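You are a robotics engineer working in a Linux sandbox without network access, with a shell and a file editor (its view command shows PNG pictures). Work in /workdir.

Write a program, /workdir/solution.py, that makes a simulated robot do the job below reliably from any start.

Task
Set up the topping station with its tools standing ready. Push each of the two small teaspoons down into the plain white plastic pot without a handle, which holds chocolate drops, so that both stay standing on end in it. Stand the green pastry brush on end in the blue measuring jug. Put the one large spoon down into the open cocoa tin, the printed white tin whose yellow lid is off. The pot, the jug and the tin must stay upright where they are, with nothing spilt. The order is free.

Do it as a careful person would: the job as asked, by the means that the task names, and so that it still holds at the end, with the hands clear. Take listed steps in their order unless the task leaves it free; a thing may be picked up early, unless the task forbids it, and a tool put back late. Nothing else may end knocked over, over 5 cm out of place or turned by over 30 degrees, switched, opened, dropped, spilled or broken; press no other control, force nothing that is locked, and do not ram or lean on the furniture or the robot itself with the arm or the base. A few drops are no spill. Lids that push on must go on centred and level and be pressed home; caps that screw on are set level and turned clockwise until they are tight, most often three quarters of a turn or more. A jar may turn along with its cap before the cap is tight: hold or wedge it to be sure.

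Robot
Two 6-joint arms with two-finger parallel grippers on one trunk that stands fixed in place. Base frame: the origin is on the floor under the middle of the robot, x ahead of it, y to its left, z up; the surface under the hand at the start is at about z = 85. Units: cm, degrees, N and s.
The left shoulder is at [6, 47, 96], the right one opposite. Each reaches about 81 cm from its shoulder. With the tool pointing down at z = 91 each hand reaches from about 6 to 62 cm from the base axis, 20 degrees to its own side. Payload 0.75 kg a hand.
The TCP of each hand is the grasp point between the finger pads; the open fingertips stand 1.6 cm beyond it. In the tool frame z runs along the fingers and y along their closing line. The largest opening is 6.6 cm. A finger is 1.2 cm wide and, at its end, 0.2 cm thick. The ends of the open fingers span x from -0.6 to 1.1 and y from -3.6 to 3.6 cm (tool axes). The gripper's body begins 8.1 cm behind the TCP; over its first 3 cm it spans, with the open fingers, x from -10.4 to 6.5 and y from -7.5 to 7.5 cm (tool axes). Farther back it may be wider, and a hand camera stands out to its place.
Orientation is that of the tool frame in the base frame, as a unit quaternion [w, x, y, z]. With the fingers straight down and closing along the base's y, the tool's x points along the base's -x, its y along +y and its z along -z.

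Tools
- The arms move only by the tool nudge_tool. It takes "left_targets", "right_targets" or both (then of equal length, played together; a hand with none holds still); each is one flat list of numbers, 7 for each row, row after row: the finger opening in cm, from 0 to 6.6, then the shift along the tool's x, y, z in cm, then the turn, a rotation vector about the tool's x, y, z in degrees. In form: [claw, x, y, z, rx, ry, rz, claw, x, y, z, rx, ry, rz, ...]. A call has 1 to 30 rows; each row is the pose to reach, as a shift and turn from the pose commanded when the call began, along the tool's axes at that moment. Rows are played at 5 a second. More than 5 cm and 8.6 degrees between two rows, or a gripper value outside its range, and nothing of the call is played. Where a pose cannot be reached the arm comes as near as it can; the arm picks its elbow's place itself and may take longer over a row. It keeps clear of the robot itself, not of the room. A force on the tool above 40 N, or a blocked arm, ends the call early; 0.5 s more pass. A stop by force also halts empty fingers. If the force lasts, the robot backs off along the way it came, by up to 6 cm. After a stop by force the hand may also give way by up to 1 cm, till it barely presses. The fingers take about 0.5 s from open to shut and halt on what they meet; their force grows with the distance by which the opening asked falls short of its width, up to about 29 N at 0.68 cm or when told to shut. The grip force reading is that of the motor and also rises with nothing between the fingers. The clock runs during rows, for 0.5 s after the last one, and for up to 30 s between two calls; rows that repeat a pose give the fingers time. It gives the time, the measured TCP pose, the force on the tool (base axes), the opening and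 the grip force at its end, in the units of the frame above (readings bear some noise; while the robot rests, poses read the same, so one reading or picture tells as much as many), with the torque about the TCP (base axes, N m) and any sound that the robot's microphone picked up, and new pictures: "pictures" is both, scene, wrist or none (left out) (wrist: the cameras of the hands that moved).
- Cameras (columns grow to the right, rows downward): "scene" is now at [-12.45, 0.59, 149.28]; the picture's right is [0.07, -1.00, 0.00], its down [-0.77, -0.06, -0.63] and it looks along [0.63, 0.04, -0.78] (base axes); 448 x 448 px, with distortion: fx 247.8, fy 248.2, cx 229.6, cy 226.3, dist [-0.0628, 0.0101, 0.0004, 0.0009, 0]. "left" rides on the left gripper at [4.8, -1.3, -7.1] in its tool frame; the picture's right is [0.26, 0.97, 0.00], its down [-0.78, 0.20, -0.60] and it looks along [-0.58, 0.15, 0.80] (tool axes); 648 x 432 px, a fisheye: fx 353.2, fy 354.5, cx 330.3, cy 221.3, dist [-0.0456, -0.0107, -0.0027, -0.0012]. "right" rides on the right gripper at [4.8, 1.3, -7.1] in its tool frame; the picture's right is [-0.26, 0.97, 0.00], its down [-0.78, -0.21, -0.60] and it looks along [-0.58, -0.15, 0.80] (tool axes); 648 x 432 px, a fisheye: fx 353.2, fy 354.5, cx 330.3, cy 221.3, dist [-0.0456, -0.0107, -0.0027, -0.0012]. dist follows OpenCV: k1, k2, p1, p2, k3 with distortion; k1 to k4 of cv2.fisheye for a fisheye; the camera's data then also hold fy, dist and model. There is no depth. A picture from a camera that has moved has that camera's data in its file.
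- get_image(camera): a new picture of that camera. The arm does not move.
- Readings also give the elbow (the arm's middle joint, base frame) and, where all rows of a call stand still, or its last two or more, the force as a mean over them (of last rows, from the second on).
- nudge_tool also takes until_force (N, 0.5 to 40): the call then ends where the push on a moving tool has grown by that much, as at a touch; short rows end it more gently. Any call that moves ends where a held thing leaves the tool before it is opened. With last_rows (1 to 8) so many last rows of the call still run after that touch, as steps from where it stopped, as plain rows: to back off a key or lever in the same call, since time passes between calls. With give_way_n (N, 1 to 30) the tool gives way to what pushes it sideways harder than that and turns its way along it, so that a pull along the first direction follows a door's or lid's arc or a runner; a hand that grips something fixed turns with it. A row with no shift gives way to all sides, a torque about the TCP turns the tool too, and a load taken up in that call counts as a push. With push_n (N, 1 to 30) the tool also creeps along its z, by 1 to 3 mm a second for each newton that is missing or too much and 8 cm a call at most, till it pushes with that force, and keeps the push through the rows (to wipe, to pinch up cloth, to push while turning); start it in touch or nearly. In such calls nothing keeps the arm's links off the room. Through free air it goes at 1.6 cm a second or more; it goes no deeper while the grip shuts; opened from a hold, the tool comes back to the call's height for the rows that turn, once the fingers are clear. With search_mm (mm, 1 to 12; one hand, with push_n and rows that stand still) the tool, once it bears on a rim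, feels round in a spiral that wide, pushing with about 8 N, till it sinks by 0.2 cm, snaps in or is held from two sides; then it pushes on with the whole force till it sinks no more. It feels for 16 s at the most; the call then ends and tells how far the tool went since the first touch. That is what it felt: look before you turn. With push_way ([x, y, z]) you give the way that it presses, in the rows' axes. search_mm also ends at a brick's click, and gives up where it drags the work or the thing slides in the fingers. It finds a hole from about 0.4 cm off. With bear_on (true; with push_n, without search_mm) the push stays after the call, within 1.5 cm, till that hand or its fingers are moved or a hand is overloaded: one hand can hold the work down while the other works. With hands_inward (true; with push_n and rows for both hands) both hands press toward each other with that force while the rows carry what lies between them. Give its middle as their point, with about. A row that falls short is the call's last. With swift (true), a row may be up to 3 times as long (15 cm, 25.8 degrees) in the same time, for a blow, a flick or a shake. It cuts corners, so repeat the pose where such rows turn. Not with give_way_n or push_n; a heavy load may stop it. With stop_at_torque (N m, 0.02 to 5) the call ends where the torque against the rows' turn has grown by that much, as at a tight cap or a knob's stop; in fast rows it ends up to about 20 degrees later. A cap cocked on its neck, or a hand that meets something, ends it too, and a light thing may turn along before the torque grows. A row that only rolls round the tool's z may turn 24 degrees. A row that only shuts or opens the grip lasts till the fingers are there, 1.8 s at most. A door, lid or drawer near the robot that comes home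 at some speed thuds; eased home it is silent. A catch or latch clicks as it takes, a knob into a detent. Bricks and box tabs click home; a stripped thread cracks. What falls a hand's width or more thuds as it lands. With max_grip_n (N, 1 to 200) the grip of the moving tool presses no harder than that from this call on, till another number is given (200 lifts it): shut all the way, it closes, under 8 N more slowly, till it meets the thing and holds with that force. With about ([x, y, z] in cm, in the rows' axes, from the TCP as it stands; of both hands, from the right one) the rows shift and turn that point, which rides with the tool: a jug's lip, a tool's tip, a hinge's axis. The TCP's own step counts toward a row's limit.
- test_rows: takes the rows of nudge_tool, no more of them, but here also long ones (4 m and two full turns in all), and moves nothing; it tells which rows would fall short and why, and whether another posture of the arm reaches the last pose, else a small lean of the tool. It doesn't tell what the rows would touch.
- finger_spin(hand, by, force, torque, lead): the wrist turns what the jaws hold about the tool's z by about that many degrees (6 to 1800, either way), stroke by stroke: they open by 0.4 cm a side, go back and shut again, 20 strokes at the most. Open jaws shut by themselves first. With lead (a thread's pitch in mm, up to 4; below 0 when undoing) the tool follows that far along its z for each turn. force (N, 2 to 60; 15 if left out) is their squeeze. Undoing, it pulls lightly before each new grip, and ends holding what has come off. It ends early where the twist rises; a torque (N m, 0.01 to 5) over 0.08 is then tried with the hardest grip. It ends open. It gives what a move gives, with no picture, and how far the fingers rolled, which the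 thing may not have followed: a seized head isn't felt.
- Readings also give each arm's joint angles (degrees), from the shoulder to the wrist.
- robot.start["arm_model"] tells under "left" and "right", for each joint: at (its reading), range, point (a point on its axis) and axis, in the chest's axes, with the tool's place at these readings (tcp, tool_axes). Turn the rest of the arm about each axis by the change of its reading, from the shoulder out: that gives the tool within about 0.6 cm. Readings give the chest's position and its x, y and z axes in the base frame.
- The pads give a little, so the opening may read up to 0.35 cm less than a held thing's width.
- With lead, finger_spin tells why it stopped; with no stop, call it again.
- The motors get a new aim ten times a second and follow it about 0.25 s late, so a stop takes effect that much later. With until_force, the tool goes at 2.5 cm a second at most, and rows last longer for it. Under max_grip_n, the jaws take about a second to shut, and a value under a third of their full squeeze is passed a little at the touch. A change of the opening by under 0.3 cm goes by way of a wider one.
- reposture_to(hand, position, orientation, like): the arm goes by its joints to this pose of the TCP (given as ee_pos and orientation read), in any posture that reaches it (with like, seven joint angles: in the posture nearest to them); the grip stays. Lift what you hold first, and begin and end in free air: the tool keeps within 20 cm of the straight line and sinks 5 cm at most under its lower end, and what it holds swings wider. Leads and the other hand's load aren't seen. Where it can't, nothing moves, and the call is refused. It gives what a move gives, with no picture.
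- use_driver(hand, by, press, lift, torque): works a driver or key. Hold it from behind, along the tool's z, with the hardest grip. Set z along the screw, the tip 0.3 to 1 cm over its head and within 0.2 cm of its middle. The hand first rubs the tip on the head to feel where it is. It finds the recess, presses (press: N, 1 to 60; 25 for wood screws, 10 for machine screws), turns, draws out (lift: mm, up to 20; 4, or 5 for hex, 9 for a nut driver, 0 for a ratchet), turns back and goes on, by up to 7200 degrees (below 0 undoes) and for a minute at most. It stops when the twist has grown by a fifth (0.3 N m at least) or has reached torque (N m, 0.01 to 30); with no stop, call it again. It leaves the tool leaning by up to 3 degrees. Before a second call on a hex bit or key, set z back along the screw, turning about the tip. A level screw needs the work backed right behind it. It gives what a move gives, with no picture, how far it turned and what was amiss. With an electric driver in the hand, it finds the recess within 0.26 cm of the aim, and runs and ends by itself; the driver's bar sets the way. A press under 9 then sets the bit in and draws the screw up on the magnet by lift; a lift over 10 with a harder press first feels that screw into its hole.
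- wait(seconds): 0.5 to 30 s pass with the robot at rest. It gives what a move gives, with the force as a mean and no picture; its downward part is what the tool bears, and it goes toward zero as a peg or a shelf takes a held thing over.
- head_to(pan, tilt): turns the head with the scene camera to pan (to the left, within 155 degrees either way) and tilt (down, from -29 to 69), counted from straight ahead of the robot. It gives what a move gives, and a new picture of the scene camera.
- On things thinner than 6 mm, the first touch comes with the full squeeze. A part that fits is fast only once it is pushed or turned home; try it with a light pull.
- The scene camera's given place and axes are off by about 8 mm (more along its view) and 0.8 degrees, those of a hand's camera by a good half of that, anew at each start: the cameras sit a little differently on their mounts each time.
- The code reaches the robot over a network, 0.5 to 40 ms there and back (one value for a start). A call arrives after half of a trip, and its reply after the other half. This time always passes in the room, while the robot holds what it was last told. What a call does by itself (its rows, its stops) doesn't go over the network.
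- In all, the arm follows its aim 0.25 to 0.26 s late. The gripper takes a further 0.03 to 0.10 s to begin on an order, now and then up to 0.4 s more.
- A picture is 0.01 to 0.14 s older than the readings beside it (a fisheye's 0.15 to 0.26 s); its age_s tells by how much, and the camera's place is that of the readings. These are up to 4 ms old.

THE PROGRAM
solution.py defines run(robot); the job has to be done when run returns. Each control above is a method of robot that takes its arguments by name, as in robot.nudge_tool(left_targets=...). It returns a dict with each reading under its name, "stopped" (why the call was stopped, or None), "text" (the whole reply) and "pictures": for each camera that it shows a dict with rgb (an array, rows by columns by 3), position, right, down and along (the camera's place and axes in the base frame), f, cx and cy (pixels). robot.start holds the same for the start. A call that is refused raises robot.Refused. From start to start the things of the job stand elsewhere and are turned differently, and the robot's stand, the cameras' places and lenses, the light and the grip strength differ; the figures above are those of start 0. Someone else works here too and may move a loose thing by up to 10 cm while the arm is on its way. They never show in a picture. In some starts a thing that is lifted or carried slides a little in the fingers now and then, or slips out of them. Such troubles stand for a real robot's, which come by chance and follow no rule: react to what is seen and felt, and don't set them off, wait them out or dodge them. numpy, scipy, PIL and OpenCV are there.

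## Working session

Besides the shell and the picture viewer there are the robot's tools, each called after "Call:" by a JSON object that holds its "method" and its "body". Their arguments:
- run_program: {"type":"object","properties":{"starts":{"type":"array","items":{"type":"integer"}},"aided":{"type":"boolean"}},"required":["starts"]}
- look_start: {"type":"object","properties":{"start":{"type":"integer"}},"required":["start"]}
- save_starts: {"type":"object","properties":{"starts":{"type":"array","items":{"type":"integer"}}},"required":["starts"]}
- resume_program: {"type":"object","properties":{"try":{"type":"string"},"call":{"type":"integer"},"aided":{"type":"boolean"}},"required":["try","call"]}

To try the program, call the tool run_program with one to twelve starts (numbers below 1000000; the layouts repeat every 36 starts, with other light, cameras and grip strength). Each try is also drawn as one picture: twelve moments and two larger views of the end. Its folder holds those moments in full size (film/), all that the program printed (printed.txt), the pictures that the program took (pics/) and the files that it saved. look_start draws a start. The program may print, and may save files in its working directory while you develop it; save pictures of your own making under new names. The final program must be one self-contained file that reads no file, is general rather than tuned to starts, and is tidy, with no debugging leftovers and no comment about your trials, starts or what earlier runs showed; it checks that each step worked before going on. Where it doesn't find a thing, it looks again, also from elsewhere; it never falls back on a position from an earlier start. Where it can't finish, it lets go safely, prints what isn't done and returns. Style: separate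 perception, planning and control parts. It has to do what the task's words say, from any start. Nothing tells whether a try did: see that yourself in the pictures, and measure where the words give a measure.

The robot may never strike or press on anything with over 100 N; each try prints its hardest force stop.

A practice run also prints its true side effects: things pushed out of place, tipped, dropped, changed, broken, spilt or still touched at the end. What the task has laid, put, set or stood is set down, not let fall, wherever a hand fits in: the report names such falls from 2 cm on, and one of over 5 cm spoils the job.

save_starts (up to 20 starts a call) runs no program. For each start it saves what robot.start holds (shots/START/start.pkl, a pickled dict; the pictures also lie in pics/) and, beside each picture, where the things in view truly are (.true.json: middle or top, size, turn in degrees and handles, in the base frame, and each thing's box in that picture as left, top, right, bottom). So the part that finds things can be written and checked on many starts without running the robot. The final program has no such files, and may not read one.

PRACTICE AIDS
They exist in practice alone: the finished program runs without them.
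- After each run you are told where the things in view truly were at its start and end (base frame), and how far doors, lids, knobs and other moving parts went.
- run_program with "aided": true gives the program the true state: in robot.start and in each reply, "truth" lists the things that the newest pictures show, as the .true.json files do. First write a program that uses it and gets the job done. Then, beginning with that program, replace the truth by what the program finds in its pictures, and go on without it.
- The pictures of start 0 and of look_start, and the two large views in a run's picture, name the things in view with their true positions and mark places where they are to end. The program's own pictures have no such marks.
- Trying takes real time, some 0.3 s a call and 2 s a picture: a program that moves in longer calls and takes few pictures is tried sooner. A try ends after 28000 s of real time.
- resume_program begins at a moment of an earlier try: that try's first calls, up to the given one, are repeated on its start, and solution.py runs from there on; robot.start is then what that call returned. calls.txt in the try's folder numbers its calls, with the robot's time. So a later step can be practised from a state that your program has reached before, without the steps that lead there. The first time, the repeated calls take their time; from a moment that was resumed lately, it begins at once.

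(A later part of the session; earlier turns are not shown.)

```bash
cd /workdir; cat src/00_head.py src/10_view.py
```

```text
"""Sets up the topping station: teaspoons into the pot, brush into the jug, spoon into the tin.

Perception fits outline models of the things to the pictures. Planning chooses a hand, a grasp and
free paths. Control moves the soft arms and checks each step. Units are cm and degrees.
"""
import copy
import itertools
from dataclasses import dataclass, replace
from functools import cached_property

import cv2
import numpy as np
from scipy.spatial import cKDTree
from scipy.spatial.transform import Rotation

TABLE = 85.0
UP = np.array([0.0, 0.0, 1.0])
HANDS = ("left", "right")


# ======================================================================================
# Geometry
# ======================================================================================

def norm(v):
    return np.linalg.norm(v, axis=-1)


def unit(v):
    v = np.asarray(v, float)
    return v / (norm(v)[..., None] + 1e-12)


def vector(*parts):
    return np.stack(np.broadcast_arrays(*parts), -1).astype(float)


def heading(angle):
    a = np.radians(angle)
    return vector(np.cos(a), np.sin(a), 0.0)


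def bearing(v):
    return np.degrees(np.arctan2(v[..., 1], v[..., 0]))


def wrapped(angle):
    return (angle + 180.0) % 360.0 - 180.0


def angle_between(a, b):
    return np.degrees(np.arccos(np.clip(np.sum(unit(a) * unit(b), -1), -1, 1)))


def turn(rotvec):
    """Rotation matrices for rotation vectors."""
    v = np.asarray(rotvec, float)
    return Rotation.from_rotvec(v.reshape(-1, 3), degrees=True).as_matrix().reshape(v.shape + (3,))


def turn_y(angle):
    return turn(vector(0.0, angle, 0.0))


def turn_z(angle):
    return turn(vector(0.0, 0.0, angle))


def rotvec_of(matrix):
    return Rotation.from_matrix(matrix).as_rotvec(degrees=True)


def transposed(matrix):
    return np.swapaxes(matrix, -1, -2)


def rotated(matrix, v):
    return np.einsum("...ij,...j->...i", matrix, v)


def grid(*axes):
    """All combinations of the given values, one to a row."""
    return np.stack(np.meshgrid(*axes, indexing="ij"), -1).reshape(-1, len(axes)).astype(float)


def steps(half, step):
    n = int(round(half / step))
    return np.arange(-n, n + 1) * step


@dataclass(eq=False)
class Pose:
    """A place p and axes R; both may carry leading batch dimensions."""
    p: np.ndarray
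    R: np.ndarray

    def __matmul__(self, other):
        return Pose(self.p + rotated(self.R, other.p), self.R @ other.R)

    def __getitem__(self, index):
        return Pose(self.p[index], self.R[index])

    def inverse(self):
        return Pose(-rotated(transposed(self.R), self.p), transposed(self.R))

    def shifted(self, shift):
        p = self.p + shift
        return Pose(p, np.broadcast_to(self.R, p.shape + (3,)))

    def point(self, local):
        return self.p + rotated(self.R, np.asarray(local, float))

    def points(self, local):
        return self.p[..., None, :] + local @ transposed(self.R)


# ======================================================================================
# The things of the job
# ======================================================================================

@dataclass(frozen=True)
class VesselKind:
    name: str
    foot_radius: float
    rim_radius: float
    height: float
    floor: float


@dataclass(frozen=True)
class UtensilKind:
    """Its frame has the origin under the handle's end, x towards the head and z up as it lies."""
    name: str
    profile: tuple      # rows of distance from the handle's end, half width, height; five round the end
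    thickness: float
    outlined: float     # how much of the length shows as an outline on the table
    head: float         # where the widest part is
    hold: float         # where the fingers take it for standing it up
    tilts: tuple        # how far the fingers may lean towards the head as they take it
    rolls: tuple        # how far they may lean sideways, to get it from beside a vessel
    opening: float      # how wide the fingers are as they come down around it
    squeeze: float      # the grip that keeps it from swinging without rolling it over
    vessel: VesselKind
    aside: float        # how far off the vessel's middle it is set down
    leans: tuple        # how far it may lean to that side, so that it comes to rest on the nearest rim
    push: float         # how far the hand is sent beyond where it stops; a hard push makes a tip skid on a bare floor

    @property
    def length(self):
        return self.profile[-1][0]

    def half_width(self, along):
        return np.interp(along, *np.array(self.profile).T[[0, 1]])

    def height(self, along):
        return np.interp(along, *np.array(self.profile).T[[0, 2]])

    def spine(self, along):
        return vector(along, 0.0, self.height(along))


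SPOON_PROFILE = np.array([
    (0.0, 0.0, 0.15), (0.03, 0.16, 0.15), (0.12, 0.3, 0.15), (0.26, 0.41, 0.15), (0.45, 0.45, 0.15),
    (2.0, 0.41, 0.33), (5.0, 0.3, 0.75), (7.0, 0.22, 1.05), (8.6, 0.19, 1.25),
    (9.4, 0.25, 1.15), (9.9, 0.8, 1.05), (10.6, 1.27, 1.05), (11.5, 1.43, 1.1), (12.5, 1.25, 1.15),
    (13.4, 0.8, 1.2), (14.0, 0.2, 1.25)])
BRUSH_PROFILE = (
    (0.0, 0.0, 0.55), (0.01, 0.3, 0.55), (0.04, 0.55, 0.55), (0.15, 0.72, 0.55), (0.45, 0.8, 0.55),
    (7.3, 0.68, 0.55), (12.0, 1.75, 0.55), (21.0, 1.75, 0.55))

POT = VesselKind("pot", 4.4, 5.3, 11.0, 0.4)
TIN = VesselKind("tin", 3.75, 3.75, 12.5, 0.4)
JUG = VesselKind("jug", 5.0, 5.95, 14.4, 0.4)
VESSELS = (JUG, TIN, POT)

TEASPOON = UtensilKind("teaspoon", tuple(map(tuple, SPOON_PROFILE)), thickness=0.16, outlined=14.0, head=11.6,
                       hold=3.2, tilts=(12, 20, 28, 36), rolls=(-22, -11, 11, 22), opening=3.4, squeeze=18,
                       vessel=POT, aside=2.4, leans=(9,), push=1.3)
SPOON = UtensilKind("spoon", tuple(map(tuple, SPOON_PROFILE * 1.35)), thickness=0.22, outlined=18.9, head=15.7,
                    hold=5.6, tilts=(5, 14, 23, 32), rolls=(-24, -12, 12, 24), opening=3.6, squeeze=25,
                    vessel=TIN, aside=0.0, leans=(2, 8), push=1.1)
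BRUSH = UtensilKind("brush", BRUSH_PROFILE, thickness=1.1, outlined=14.2, head=18.0,
                    hold=3.4, tilts=(-4, 5, 14, 23), rolls=(-11, 11), opening=5.4, squeeze=30,
                    vessel=JUG, aside=2.6, leans=(7.5,), push=0.65)
UTENSILS = (TEASPOON, SPOON, BRUSH)


@dataclass(eq=False)
class Vessel:
    kind: VesselKind
    foot: np.ndarray
    score: float = 0.0
    handle_bearings: tuple = ()     # the ways in which the jug's handle may point
    holds: tuple = ()               # the utensils that stand in it, relative to its foot

    @property
    def mouth(self):
        return self.foot + UP * self.kind.height

    def shifted(self, shift):
        return replace(self, foot=self.foot + shift)


@dataclass(eq=False)
class Utensil:
    kind: UtensilKind
    pose: Pose
    score: float = 0.0

    @property
    def yaw(self):
        return float(bearing(self.pose.R[:, 0]))

    @property
    def middle(self):
        return self.at(self.kind.length / 2)

    @property
    def tip(self):
        return self.at(self.kind.length)

    def at(self, along):
        return self.pose.point(self.kind.spine(along))

    def spine(self, count=12):
        return self.at(np.linspace(0, self.kind.length, count))

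    def shifted(self, shift):
        return replace(self, pose=self.pose.shifted(shift))

    def turned(self, axis, angle):
        """The same, turned about the place where it is held."""
        centre, R = self.at(self.kind.hold), turn(angle * unit(axis))
        return replace(self, pose=Pose(centre - R @ centre, R) @ self.pose)

    def rolled(self, angle):
        return self.turned(self.at(self.kind.hold + 1) - self.at(self.kind.hold - 1), angle)

    def swung(self, angle):
        """For one in a tool's frame: the same, with its head swung the way the fingers point."""
        return self.turned(np.cross(self.pose.R[:, 0], (0, 0, 1)), angle)


# ======================================================================================
# Perception: pictures, edges and outline fitting
# ======================================================================================

class Edges:
    """Thin edges, 0 to 1, for each pixel and each of a few directions of the edge's normal.

    'any' tells how busy the picture is at each pixel, whatever the direction.
    """
    BINS = 8

    def __init__(self, maps, busy):
        self.maps = maps
        self.any = busy
        self._wider = {}

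    @classmethod
    def of(cls, image, blur, faint):
        normals = heading(np.arange(cls.BINS) * 180 / cls.BINS)[:, :2].astype(np.float32)

        def slopes(picture):
            gy, gx = np.gradient(picture.reshape(picture.shape[:2] + (-1,)), axis=(0, 1))
            xx, xy, yy = (gx * gx).mean(-1), (gx * gy).mean(-1), (gy * gy).mean(-1)
            return np.sqrt(np.maximum([xx * c * c + 2 * xy * c * s + yy * s * s for c, s in normals], 0))

        sharp = cv2.GaussianBlur(image, (0, 0), blur)
        plain = slopes(sharp)
        across = np.minimum(plain, slopes(sharp - cv2.GaussianBlur(sharp, (0, 0), 3 * blur)))
        noise = np.percentile(across.max(0), 35)
        strength = np.maximum(across - 0.6 * np.roll(across, cls.BINS // 2, 0) - noise, 0)
        strength /= strength + faint + 1.5 * noise
        maps = []
        for normal, slope, edge in zip(normals, plain, strength):
            ahead, behind = (cv2.warpAffine(slope, np.c_[np.eye(2), way * normal], slope.shape[::-1])
                             for way in (1, -1))
            thin = edge * (slope >= np.maximum(ahead, behind))
            maps.append(np.minimum(cv2.GaussianBlur(thin, (0, 0), 0.9 * blur) * 2.3 * blur, 1))
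        busy = np.maximum(across.max(0) - 1.5 * noise, 0)
        return cls(np.dstack(maps).astype(np.float32), busy / (busy + faint + 1.5 * noise))

    def wider(self, radius):
        """The same edges spread by some pixels, for a coarse search."""
        radius = int(round(radius))
        if radius < 1:
            return self
        if radius not in self._wider:
            disc = cv2.getStructuringElement(cv2.MORPH_ELLIPSE, (2 * radius + 1, 2 * radius + 1))
            self._wider[radius] = Edges(cv2.GaussianBlur(cv2.dilate(self.maps, disc), (0, 0), radius / 2), self.any)
        return self._wider[radius]


class View:
    """A picture with its camera, and the mask of the pixels that show the room."""

    def __init__(self, picture, zoom=1):
        self.rgb = cv2.resize(np.asarray(picture["rgb"], np.uint8), None, fx=zoom, fy=zoom,
                              interpolation=cv2.INTER_CUBIC)
        axes = np.array([picture["right"], picture["down"], picture["along"]], float).T
        self.pose = Pose(np.array(picture["position"], float), Rotation.from_matrix(axes).as_matrix())
        self.focal = zoom * np.array([picture["f"], picture.get("fy", picture["f"])])
        self.centre = zoom * (np.array([picture["cx"], picture["cy"]]) + 0.5) - 0.5
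        self.dist = list(picture.get("dist", ())) + [0.0] * 5
        self.fisheye = picture.get("model") == "fisheye"
        self.blur = 0.6 + 0.4 * zoom
        self.free = np.zeros(self.rgb.shape[:2], np.uint8)
        self.free[3:-3, 3:-3] = 1
        if self.fisheye:
            v, u = np.indices(self.free.shape)
            self.free[np.hypot(u - self.centre[0], v - self.centre[1]) > 0.95 * self.focal[0]] = 0

    def project(self, points):
        local = (points - self.pose.p) @ self.pose.R
        x, y, z = local[..., 0], local[..., 1], local[..., 2]
        k = self.dist
        if self.fisheye:
            r = np.hypot(x, y) + 1e-9
            t = np.minimum(np.arctan2(r, z), 1.3)
            s = t * t
            gain = t * (1 + s * (k[0] + s * (k[1] + s * (k[2] + s * k[3])))) / r
            u, v = x * gain, y * gain
        else:
            z = np.maximum(z, 1.0)
            x, y = x / z, y / z
            s = np.minimum(x * x + y * y, 3.0)
            gain = 1 + s * (k[0] + s * (k[1] + s * k[4]))
            u = x * gain + 2 * k[2] * x * y + k[3] * (s + 2 * x * x)
            v = y * gain + 2 * k[3] * x * y + k[2] * (s + 2 * y * y)
        return np.stack([u, v], -1) * self.focal + self.centre

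    def pixels(self, points):
        """Row and column indices of points; what is outside lands on the masked border."""
        return self.indices(self.project(points))

    def indices(self, uv):
        rows, columns = self.free.shape
        return (np.clip(uv[..., 1] + 0.5, 0, rows - 1).astype(np.int32),
                np.clip(uv[..., 0] + 0.5, 0, columns - 1).astype(np.int32))

    def scale_at(self, point):
        """Pixels to the centimetre."""
        return self.focal[0] / norm(point - self.pose.p)

    def hide(self, points, margin):
        """Masks the convex outline of the points, and some pixels around it."""
        hull = cv2.convexHull(np.clip(self.project(points), -4000, 4000).astype(np.int32))
        cv2.fillConvexPoly(self.free, hull, 0)
        cv2.polylines(self.free, [hull], True, 0, 2 * int(margin) + 1)

    def hide_balls(self, centres, radii, margin):
        for centre, radius in zip(centres, radii):
            if (centre - self.pose.p) @ self.pose.R[:, 2] > 5:
                size = int((radius + margin) * self.scale_at(centre))
                cv2.circle(self.free, self.project(centre).astype(int), size, 0, -1)

    def copy(self):
        twin = copy.copy(self)
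        twin.free = self.free.copy()
        return twin

    @cached_property
    def light(self):
        """Log brightness of the colours, with the colour cast taken out."""
        light = np.log(self.rgb.astype(np.float32) + 12.0)
        shown = light[self.free > 0][::7]
        return light - np.median(shown - shown.mean(-1, keepdims=True), 0)

    @cached_property
    def smooth(self):
        return cv2.GaussianBlur(self.light, (0, 0), 0.8 * self.blur)

    @cached_property
    def grey(self):
        return cv2.GaussianBlur(self.light.mean(-1), (0, 0), self.blur)

    @cached_property
    def green(self):
        r, g, b = cv2.split(cv2.GaussianBlur(self.light, (0, 0), self.blur))
        return np.clip((g - np.maximum(r, b) - 0.06) / 0.36, 0, 1)

    @cached_property
    def blue(self):
        r, g, b = cv2.split(cv2.GaussianBlur(self.light, (0, 0), self.blur))
        return np.clip((b - r - 0.2) / 0.3, 0, 1) * (b > g)

    @cached_property
    def warm(self):
        return np.clip(cv2.GaussianBlur(self.light[..., 0] - self.light[..., 2], (0, 0), 1.5 * self.blur), -0.2, 0.2)

    @cached_property
    def coloured(self):
        return np.clip((np.ptp(cv2.GaussianBlur(self.light, (0, 0), self.blur), axis=-1) - 0.2) / 0.15, 0, 1)

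    @cached_property
    def edges(self):
        return Edges.of(self.light, self.blur, 0.006)

    @cached_property
    def green_edges(self):
        return Edges.of(self.green, self.blur, 0.025)

    def mean_at(self, image, points):
        """Mean of an image over the unmasked points of each row."""
        return self.mean_over(image, self.pixels(points))

    def mean_over(self, image, pixels):
        seen = self.free[pixels]
        return (image[pixels] * seen).sum(-1) / (seen.sum(-1) + 1e-3)

    def support(self, edges, points, tangents):
        """How well edges follow each row of outline points, and how much of it is in view."""
        uv = self.project(points)
        way = self.project(points + 0.1 * tangents) - uv
        bins = np.round(np.arctan2(way[..., 0], -way[..., 1]) * Edges.BINS / np.pi).astype(np.int32)
        rows, columns = self.indices(uv)
        seen = self.free[rows, columns]
        total = (edges.maps[rows, columns, bins % Edges.BINS] * seen).sum(-1)
        return total / (seen.sum(-1) + 0.05 * seen.shape[-1]), seen.mean(-1)


def scores_of(score, tries):
    return np.concatenate([score(tries[i:i + 2000]) for i in range(0, len(tries), 2000)])


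def climb(score, start, spans, rounds=5):
    """Maximises a score by ever finer grids around the best try. Returns it with its score."""
    spans = np.array(spans, float)
    ticks = (0, -1, 1) if np.count_nonzero(spans) > 3 else (0, -0.5, 0.5, -1, 1)
    pattern = grid(*[ticks if span else (0,) for span in spans]) * spans
    best = np.array(start, float)
    for n in range(rounds):
        tries = best + pattern * 0.62 ** n
        scores = score(tries)
        best = tries[np.argmax(scores)]
    return best, float(scores.max())


def peaks(tries, scores, apart, count):
    """The best tries whose places lie apart."""
    found = []
    scores = scores.copy()
    while len(found) < count and np.isfinite(scores.max()):
        found.append(tries[np.argmax(scores)])
        scores[norm(tries[:, :2] - found[-1][:2]) < apart] = -np.inf
    return found


# ======================================================================================
# Perception: the hand's own fingers
# ======================================================================================

FULL_OPENING = 6.6
FINGERTIP_Z = 1.6
FINGERTIP_X = (-0.25, 0.75)


def fingertips(opening):
    """The corners of both fingers' ends, in the tool frame."""
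    return grid(FINGERTIP_X, (-opening / 2, opening / 2), (FINGERTIP_Z,))


def finger_body(side, opening):
    """Points on the edges of one finger, in the tool frame."""
    tip = grid(FINGERTIP_X, (0.0, 0.25), (FINGERTIP_Z,))
    waist = grid((-2.2, 2.3), (0.3, 2.4), (-3.2,))
    root = grid((-3.0, 3.0), (0.5, 3.3), (-6.0,))
    t = np.linspace(0, 1, 6)[:, None, None]
    points = np.concatenate([tip + (waist - tip) * t, waist + (root - waist) * t]).reshape(-1, 3)
    return (points + [0, opening / 2, 0]) * [1, side, 1]


def camera_mount_error(view, tool):
    """The true place of a hand's camera less its given one, in tool axes, from the open fingers."""
    camera = tool.inverse().point(view.pose.p)
    t = np.linspace(0.1, 1, 8)[:, None]
    outline, outward = [], []
    for side in (-1, 1):
        far = side * camera[1] < 0
        corners = np.array([(-2.0, 0.9 if far else 0.42), (-1.0, 0.0), (0.0, 0.0),
                            (-0.36 if far else -0.45, 1.5)]) + [FINGERTIP_X[1], FULL_OPENING / 2]
        for a, b in zip(corners, corners[1:]):
            outline.append((a + (b - a) * t) * [1, side])
            outward.append(np.tile(unit([b[1] - a[1], a[0] - b[0]]) * [1, side], (len(t), 1)))
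    outline = np.c_[np.concatenate(outline), np.full(6 * len(t), FINGERTIP_Z)]
    outward = np.c_[np.concatenate(outward), np.zeros(6 * len(t))]

    def contrast(shifts, gap):
        outside, inside = (view.grey[view.pixels(tool.point(outline + way * outward - shifts[:, None]))]
                           for way in (gap, -gap))
        return np.clip(outside - inside, -0.3, 0.6).mean(-1)

    tries = grid(*[steps(1.2, 0.12)] * 3)
    best = tries[np.argmax(scores_of(lambda s: contrast(s, 0.15), tries))]
    best, score = climb(lambda s: contrast(s, 0.06), best, (0.15, 0.15, 0.2))
    return best if score > 0.2 else None
```

```bash
cd /workdir; cat src/11_flat.py src/12_vessel.py src/13_held.py
```

```text
# ======================================================================================
# Perception: utensils lying on the table
# ======================================================================================

def flat_outline(kind, close):
    """Outline points with tangents, and points around them where the table must be bare.

    For a close view, more of them lie near the handle's end.
    """
    end, gap = kind.outlined, 0.7 if close else 1.1
    cap = np.linspace(0, 1, 9 if close else 5)[1:] ** 2 * kind.half_width(0.9)
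    half = np.r_[cap, 0.9 + (end - 1.05) * np.linspace(0, 1, 28) ** (1.5 if close else 1)]
    along, side = np.r_[half[::-1], 0, half], np.r_[-np.ones_like(half), 0, np.ones_like(half)]
    points = vector(along, side * kind.half_width(along), kind.height(along))
    across = np.outer((-0.6, -0.2, 0.2, 0.6), (0, 1, 0))
    tangents = np.concatenate([unit(np.gradient(points, axis=0)), np.tile((0, -1, 0), (4, 1))])
    points = np.concatenate([points, kind.spine(end) + across * kind.half_width(end)])
    along = np.linspace(0, end, 16)
    beyond = grid(gap * np.array([0.7, 1.1, 1.5]), (-0.3, 0.3), (0,))
    around = [vector(along, side * (kind.half_width(along) + gap), kind.height(along)) for side in (-1, 1)]
    return points, tangents, np.concatenate([*around, kind.spine(0) - beyond, kind.spine(end) + beyond])


def flat_poses(tries, pivot):
    """Poses from rows of x, y, yaw and height, which place the point 'pivot' cm from the handle's end."""
    R = turn_z(tries[:, 2])
    return Pose(vector(tries[:, 0], tries[:, 1], tries[:, 3]) - pivot * R[:, :, 0], R)


def flat_score(view, kind, spread=0.0, close=False):
    """Scores poses of a lying utensil by the edges along its outline and the calm around it."""
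    edges = (view.green_edges if kind is BRUSH else view.edges).wider(spread)
    points, tangents, around = flat_outline(kind, close)
    middle = points[::4] * [1, 0, 1]

    def score(poses):
        outline, ways = poses.points(points), tangents @ transposed(poses.R)
        facing = np.sign(np.sum((ways @ turn_z(-90)) * (view.pose.p - outline), -1))
        outline[..., 2] -= 0.45 * kind.thickness * facing
        support, seen = view.support(edges, outline, ways)
        if kind is not BRUSH:
            support -= 0.6 * view.mean_at(view.coloured, poses.points(middle))
        hidden = np.maximum((0.3 if close else 0.7) - seen, 0)
        return support - view.mean_at(edges.any, poses.points(around)) - 2 * hidden
    return score


def find_utensils(view, kinds, area):
    """All likely utensils of the given kinds with the head on the area's points, the best first."""
    if BRUSH in kinds:
        evidence = view.green
    else:
        evidence = view.edges.any * (1 - cv2.dilate(view.coloured, np.ones((7, 7))))

    def ring(radius):
        at = view.pixels(area[:, None] + UP + radius * heading(np.arange(0, 360, 30)))
        return (evidence[at] * view.free[at]).mean(-1)

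    blob = (ring(0.5) + ring(1.1)) / 2 - ring(3.2)
    seeds = peaks(area[blob > 0.1], blob[blob > 0.1], 2.5, 16) if (blob > 0.1).any() else []
    found = []
    for seed, kind in itertools.product(seeds, kinds):
        tries = grid(steps(1.0, 0.5), steps(1.0, 0.5), np.arange(0, 360, 4), (TABLE,)) + [*seed[:2], 0, 0]
        widest = 0.83 * kind.outlined
        coarse, fine = flat_score(view, kind, 0.25 * view.scale_at(seed)), flat_score(view, kind)
        best = tries[np.argmax(scores_of(lambda rows: coarse(flat_poses(rows, widest)), tries))]
        best[:2] -= heading(best[2])[:2] * (widest - kind.outlined / 2)
        best, score = climb(lambda rows: fine(flat_poses(rows, kind.outlined / 2)), best, (0.5, 0.5, 3, 0), 6)
        found.append(Utensil(kind, flat_poses(best[None], kind.outlined / 2)[0], score))
    distinct = []   # a small spoon's outline also fits a part of the large one, so the length counts too
    for one in sorted(found, key=lambda u: -u.score * u.kind.length ** 0.75):
        if one.score > 0.15 and not any(overlap(one, other) for other in distinct):
            distinct.append(one)
    return distinct


def overlap(one, other):
    return np.mean(norm(one.spine()[:, None] - other.spine(30)).min(1) < 1.5) > 0.3


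def refit_close(view, guess, pivot, reach, lengthwise):
    """Fits a lying utensil in a close view, within 'reach' cm across a guess and 'lengthwise' cm along it.

    The hand's true angles differ from the read ones, so the table may seem to slope about the point 'pivot'.
    """
    kind = guess.kind
    origin = guess.pose @ Pose(vector(pivot, 0, 0), np.eye(3))

    def poses(rows):
        along, across, yaw, slope = rows.T
        R = turn_z(yaw) @ turn_y(slope)
        return origin @ Pose(vector(along * (lengthwise > 0), across, 0) - pivot * R[..., 0], R)

    def scoring(spread):
        score = flat_score(view, kind, spread * view.scale_at(guess.middle), close=True)
        return lambda rows: score(poses(rows)) - 0.015 * np.sum((rows / [reach, reach, 10, 4]) ** 2, -1)

    coarse, fine = scoring(0.16), scoring(0.04)
    tries = grid(steps(lengthwise, 0.45), steps(reach, 0.25), steps(9, 2.25), (-3, 0, 3))
    starts = [climb(coarse, best, (0.3, 0.15, 1.2, 2), 4)[0] for best in peaks(tries, scores_of(coarse, tries), 0.6, 5)]
    best, score = max((climb(fine, best, (0.25, 0.12, 1, 1.2), 6) for best in starts), key=lambda fit: fit[1])
    return Utensil(kind, poses(best * [1, 1, 1, 0]), score)


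# ======================================================================================
# Perception: vessels
# ======================================================================================

def vessel_frames(view, feet):
    """Frames at the vessels' feet with x towards the camera."""
    return Pose(feet, turn_z(bearing(view.pose.p - feet)))


def wall_points(kind, angles, levels, share=1.0):
    rows = grid(angles, levels)
    radius = share * (kind.foot_radius + (kind.rim_radius - kind.foot_radius) * rows[:, 1:])
    return heading(rows[:, 0]) * radius + UP * kind.height * rows[:, 1:]


def vessel_body(vessel):
    return vessel.foot + wall_points(vessel.kind, np.arange(0, 360, 20), (0, 1))


def vessel_outline(kind, distance, elevation):
    """Rim, sides and near foot of a vessel seen from its +x, as points with tangents."""
    flare = (kind.rim_radius - kind.foot_radius) / kind.height
    graze = np.degrees(np.arccos(np.clip(kind.foot_radius / distance + flare * np.tan(np.radians(elevation)), 0, 0.9)))
    rim, foot = np.arange(0, 360, 12.0), np.linspace(-graze, graze, 10)
    levels = np.linspace(0.06, 0.9, 11)
    points = [wall_points(kind, rim, (1,)), wall_points(kind, foot, (0,)), wall_points(kind, (-graze, graze), levels)]
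    sides = unit(UP + flare * heading(np.repeat((-graze, graze), len(levels))))
    return np.concatenate(points), np.concatenate([heading(rim + 90), heading(foot + 90), sides])


def vessel_score(view, kind, near, spread=0.0):
    """Scores frames of a vessel that stands about at 'near' by its outline and its looks."""
    ray = view.pose.p - near
    points, tangents = vessel_outline(kind, norm(ray[:2]), 90 - angle_between(ray, UP))
    wall = wall_points(kind, np.linspace(-50, 50, 5), (0.2, 0.45, 0.7))
    lining = wall_points(kind, np.linspace(130, 230, 5), (0.76, 0.87))
    beside = wall_points(kind, (-100, -80, 80, 100), (0.2, 0.5, 0.8), 1.45)
    edges = view.edges.wider(spread)

    def score(frames):
        support, seen = view.support(edges, frames.points(points), tangents @ transposed(frames.R))
        places = [view.pixels(frames.points(part)) for part in (wall, lining, beside)]

        def means(image):
            return np.array([view.mean_over(image, place) for place in places])

        blue = means(view.blue)     # each of these holds the values of the wall, the lining and what is beside
        if kind is JUG:             # blue outside and inside
            looks = 0.6 * np.minimum(blue[:2] - 0.7, 0).sum(0)
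        elif kind is TIN:           # light outside, dark inside
            grey = means(view.grey)
            looks = (0.5 * np.clip(grey[0] - grey[1] - 0.5, -1, 0) + 0.4 * np.clip(grey[0] - grey[2] + 0.3, -1, 0)
                     - blue[0])
        else:                       # plain and warm white throughout
            warm, grey = means(view.warm), means(view.grey)
            looks = (0.1 - 0.35 * means(edges.any)[:2].sum(0) + 3 * np.clip(warm[:2].min(0) - warm[2] - 0.07, -0.15, 0)
                     - 0.4 * np.maximum(np.abs(grey[0] - grey[1]) - 0.35, 0) - blue[0])
        return support + looks - 2 * np.maximum(0.6 - seen, 0)
    return score


def find_vessel(view, kind, area, step):
    """The best fit of a vessel with its foot on the area's points, which lie 'step' apart."""
    near = area.mean(0)

    def on_table(score):
        return lambda rows: score(vessel_frames(view, vector(rows[:, 0], rows[:, 1], TABLE)))

    coarse = on_table(vessel_score(view, kind, near, 0.45 * step * view.scale_at(near)))
    fits = []
    for start in peaks(area, scores_of(coarse, area), 3.0, 6):
        fine = on_table(vessel_score(view, kind, start))
        tries = start[:2] + grid(steps(2.1, 0.3), steps(1.2, 0.3)) * step
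        fits.append(climb(fine, tries[np.argmax(fine(tries))], (0.25, 0.25), 3))
    best, score = max(fits, key=lambda fit: fit[1])
    vessel = Vessel(kind, np.array([*best, TABLE]), score)
    if kind is JUG:
        vessel.handle_bearings = jug_handle_bearings(view, vessel)
    return vessel


JUG_HANDLE = np.array([(7.0, 0, 13.6), (8.5, 0, 13.4)] + [(9.5, 0, z) for z in np.linspace(12.5, 4.5, 6)])


def jug_handle_bearings(view, jug):
    """The bearings at which the handle shows, or else those at which the jug would hide it."""
    outside = view.copy()
    outside.hide(vessel_body(jug), 2)
    bearings = np.arange(0, 360, 10.0)
    at = view.pixels(Pose(jug.foot, turn_z(bearings)).points(JUG_HANDLE))
    blue = cv2.dilate(view.blue, np.ones((5, 5)))[at]
    seen = outside.free[at]
    belief = ((2 * blue - 1) * seen).sum(-1)
    return tuple(bearings[belief >= belief.max() - 2.5])


def vessel_sureness(view, vessel):
    """How well a view shows the vessel where it is believed."""
    score = vessel_score(view, vessel.kind, vessel.foot)
    return score(vessel_frames(view, vessel.foot + grid(*[steps(0.3, 0.15)] * 3))).max()


def align_view(view, vessel, reach):
    """Moves the camera so that the vessel in its picture is where it is believed. Returns the fit's score."""
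    base = vessel_frames(view, vessel.foot)
    ray = unit(vessel.mouth - view.pose.p)
    axes = np.array([base.R[:, 1], np.cross(ray, base.R[:, 1]), ray])

    def frames(rows):
        R = turn(rows[:, 3:] @ base.R.T[:2]) @ base.R
        return Pose(vessel.mouth + rows[:, :3] @ axes - R[:, :, 2] * vessel.kind.height, R)

    def scoring(spread):
        score = vessel_score(view, vessel.kind, vessel.foot, spread * view.scale_at(vessel.mouth))
        return lambda rows: score(frames(rows)) - 0.015 * np.sum((rows[:, 2:] / [3, 4, 4]) ** 2, -1)

    coarse, fine = scoring(0.4), scoring(0)
    tries = grid(steps(reach, 0.6), steps(reach, 0.6), (-3, 0, 3), (-4, 0, 4), (-4, 0, 4))
    starts = [climb(coarse, start, (0.5, 0.5, 2, 3, 3), 4)[0]
              for start in peaks(tries, scores_of(coarse, tries), 1.0, 4)]
    best, score = max((climb(fine, start, (0.25, 0.25, 1.2, 2, 2), 7) for start in starts), key=lambda fit: fit[1])
    view.pose = base @ frames(best[None])[0].inverse() @ view.pose
    return score


# ======================================================================================
# Perception: a utensil in the hand, over its vessel
# ======================================================================================

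UNKNOWN_CHANGE = 0.2
SURE_HELD = 0.23


def window_at(view, place):
    row, column = view.pixels(place)
    return np.s_[max(row - 110, 0):row + 110, max(column - 110, 0):column + 110]


def swayed(image, shift):
    return cv2.warpAffine(image, np.c_[np.eye(2), shift], image.shape[1::-1], borderMode=cv2.BORDER_REPLICATE)


def steady(view, before, place):
    """Makes up for what a camera has swayed since an earlier view from the same spot."""
    window = window_at(before, place)
    now, then = view.smooth[window], before.smooth[window]
    alike = cv2.GaussianBlur(np.float32(np.abs(now - then).max(-1) < 0.4) * view.free[window], (0, 0), 4) ** 4
    details = [(grey - cv2.GaussianBlur(grey, (0, 0), 3)) * alike for grey in (then.mean(-1), now.mean(-1))]

    def likeness(shifts):
        return -np.array([np.abs(swayed(details[0], shift) - details[1]).sum() for shift in shifts])

    view.centre = before.centre + climb(likeness, (0, 0), (4, 4), 6)[0]
    return view


def change_map(view, before, place):
    """How surely each pixel differs from an earlier view, 0 to 1."""
    window = window_at(view, place)
    now, then = view.smooth, swayed(before.smooth, view.centre - before.centre)
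    then += np.median((now - then)[window], (0, 1))
    near = cv2.getStructuringElement(cv2.MORPH_CROSS, (3, 3))
    change = np.maximum(np.maximum(now - cv2.dilate(then, near), cv2.erode(then, near) - now), 0).mean(-1)
    change /= change + 0.025 + 2 * np.median(np.abs(now - then)[window])
    change[(view.free & before.free) == 0] = UNKNOWN_CHANGE
    change[arm_mask(view, (then - now).mean(-1), view.scale_at(place))] = UNKNOWN_CHANGE
    return change


def arm_mask(view, darkening, scale):
    """Where a black arm has come into the picture: large solid patches that have gone dark."""
    disc = cv2.getStructuringElement(cv2.MORPH_ELLIPSE, (2 * int(0.45 * scale) + 1,) * 2)
    solid = cv2.morphologyEx(np.uint8((darkening > 0.4) & (view.green < 0.3)), cv2.MORPH_OPEN, disc)
    _, labels, stats, _ = cv2.connectedComponentsWithStats(solid)
    large = (stats[:, cv2.CC_STAT_AREA] > 30 * scale ** 2)[labels] * solid
    return cv2.dilate(large, disc) > 0


def body_points(utensil, eye, along):
    """Points on a stretch of a utensil as it shows to an eye, and points beside it, in its own frame."""
    kind = utensil.kind
    sideways = unit(np.cross(utensil.pose.inverse().point(eye), (1, 0, 0)))
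    width = kind.half_width(along)
    belly = np.maximum(0.33 * (width - 0.45), 0) * (kind is not BRUSH)
    middle = kind.spine(along) - np.outer(belly, UP)
    half = np.hypot(width * sideways[1], (belly + kind.thickness / 2) * sideways[2])[:, None]
    return (np.concatenate([middle + share * half * sideways for share in (-0.7, 0, 0.7)]),
            np.concatenate([middle + way * (half + 0.75) * sideways for way in (1, -1)]))


def change_score(view, change, guess, body, beside):
    """Scores poses of a utensil by the change on it less that beside it, in a coarse or a fine way."""
    images = [cv2.GaussianBlur(change, (0, 0), spread * view.scale_at(guess.tip)) for spread in (0.07, 0.3)]

    def score(poses, coarse):
        on, off = (images[coarse][view.pixels(poses.points(part))].mean(-1) for part in (body, beside))
        return on - off
    return score


def fit_hanging(view, before, guess, ways, reaches, lean_axis, most_lean):
    """Fits a held utensil by shifting it along two ways and leaning it about its head."""
    kind = guess.kind
    body, beside = body_points(guess, view.pose.p, np.r_[np.linspace(kind.hold + 1.5, kind.head - 2.5, 10),
                                                        np.linspace(kind.head - 2, kind.length - 0.3, 12)])
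    beyond = kind.spine(kind.length) + grid((0.7, 1.1, 1.5), (-0.4, 0.4), (-0.4, 0.4))
    score = change_score(view, change_map(view, before, guess.middle), guess, body, np.concatenate([beside, beyond]))

    def poses(rows):
        R = turn(rows[:, 2:] * lean_axis) @ guess.pose.R
        return Pose(guess.at(kind.head) + rows[:, :2] @ ways - rotated(R, kind.spine(kind.head)), R)

    def total(coarse):
        def scores(rows):
            tried = poses(rows)
            at_fingers = (tried.point(kind.spine(kind.hold)) - guess.at(kind.hold)) @ np.linalg.pinv(ways)
            doubt = 0.1 * np.sum((at_fingers / reaches) ** 2, -1) + 0.13 * (rows[:, 2] / most_lean) ** 2
            return score(tried, coarse) - doubt
        return scores

    tries = grid(steps(reaches[0] + most_lean / 8, 0.4), steps(reaches[1], 0.4), steps(most_lean, 4))
    spans = np.array([0.3, 0.3, 3.0])
    starts = [climb(total(True), start, spans, 3)[0] for start in peaks(tries, scores_of(total(True), tries), 1.0, 4)]
    best = max((climb(total(False), start, spans) for start in starts), key=lambda fit: fit[1])[0]
    found = poses(best[None])
    return Utensil(kind, found[0], float(score(found, False)[0])), best


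def fit_held(close_views, far_views, guess, closing):
    """Fits a held utensil to two pairs of views, each of now and of before it came. Gives both scores too.

    The close views give its lean, which is likeliest about the fingers' closing line, and its place but
    for the distance. The far views give that.
    """
    eye = close_views[0].pose.p
    ahead = unit((guess.middle - eye) * [1, 1, 0])
    lean_axis = unit(ahead + 4 * (ahead @ closing) * closing * [1, 1, 0])
    close = fit_hanging(*close_views, guess, np.array([np.cross(ahead, UP), UP]), (4.5, 4.0), lean_axis, 32)[0]
    ray = unit(close.at(guess.kind.head) - eye)
    far, shift = fit_hanging(*far_views, close, np.array([ray, UP]), (5.0, 0.9), np.cross(ahead, UP), 12)
    return far.shifted(-shift[1] * UP), (close.score, far.score)


def fit_standing(view, before, vessel, guess):
    """Finds the handle of a utensil that was let go in a vessel, wherever it has come to lean."""
    kind = guess.kind
    body, beside = body_points(guess, view.pose.p, np.linspace(0.4, kind.length - vessel.kind.height + 1.5, 8))
    score = change_score(view, change_map(view, before, vessel.mouth), guess, body, beside)

    def poses(rows):
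        tops = vessel.mouth + vector(rows[:, 0], rows[:, 1], 0)
        axis = np.cross(guess.pose.R[:, 0], unit(guess.tip - tops))
        R = turn(unit(axis) * angle_between(guess.pose.R[:, 0], guess.tip - tops)[:, None]) @ guess.pose.R
        return Pose(guess.tip - rotated(R, kind.spine(kind.length)), R)

    tries = grid(*[steps(vessel.kind.rim_radius + 0.5, 0.25)] * 2)
    scores = score(poses(tries), False) - 0.02 * angle_between(poses(tries).R[:, :, 0], guess.pose.R[:, 0]) / 5
    return Utensil(kind, poses(tries)[np.argmax(scores)], float(scores.max()))
```

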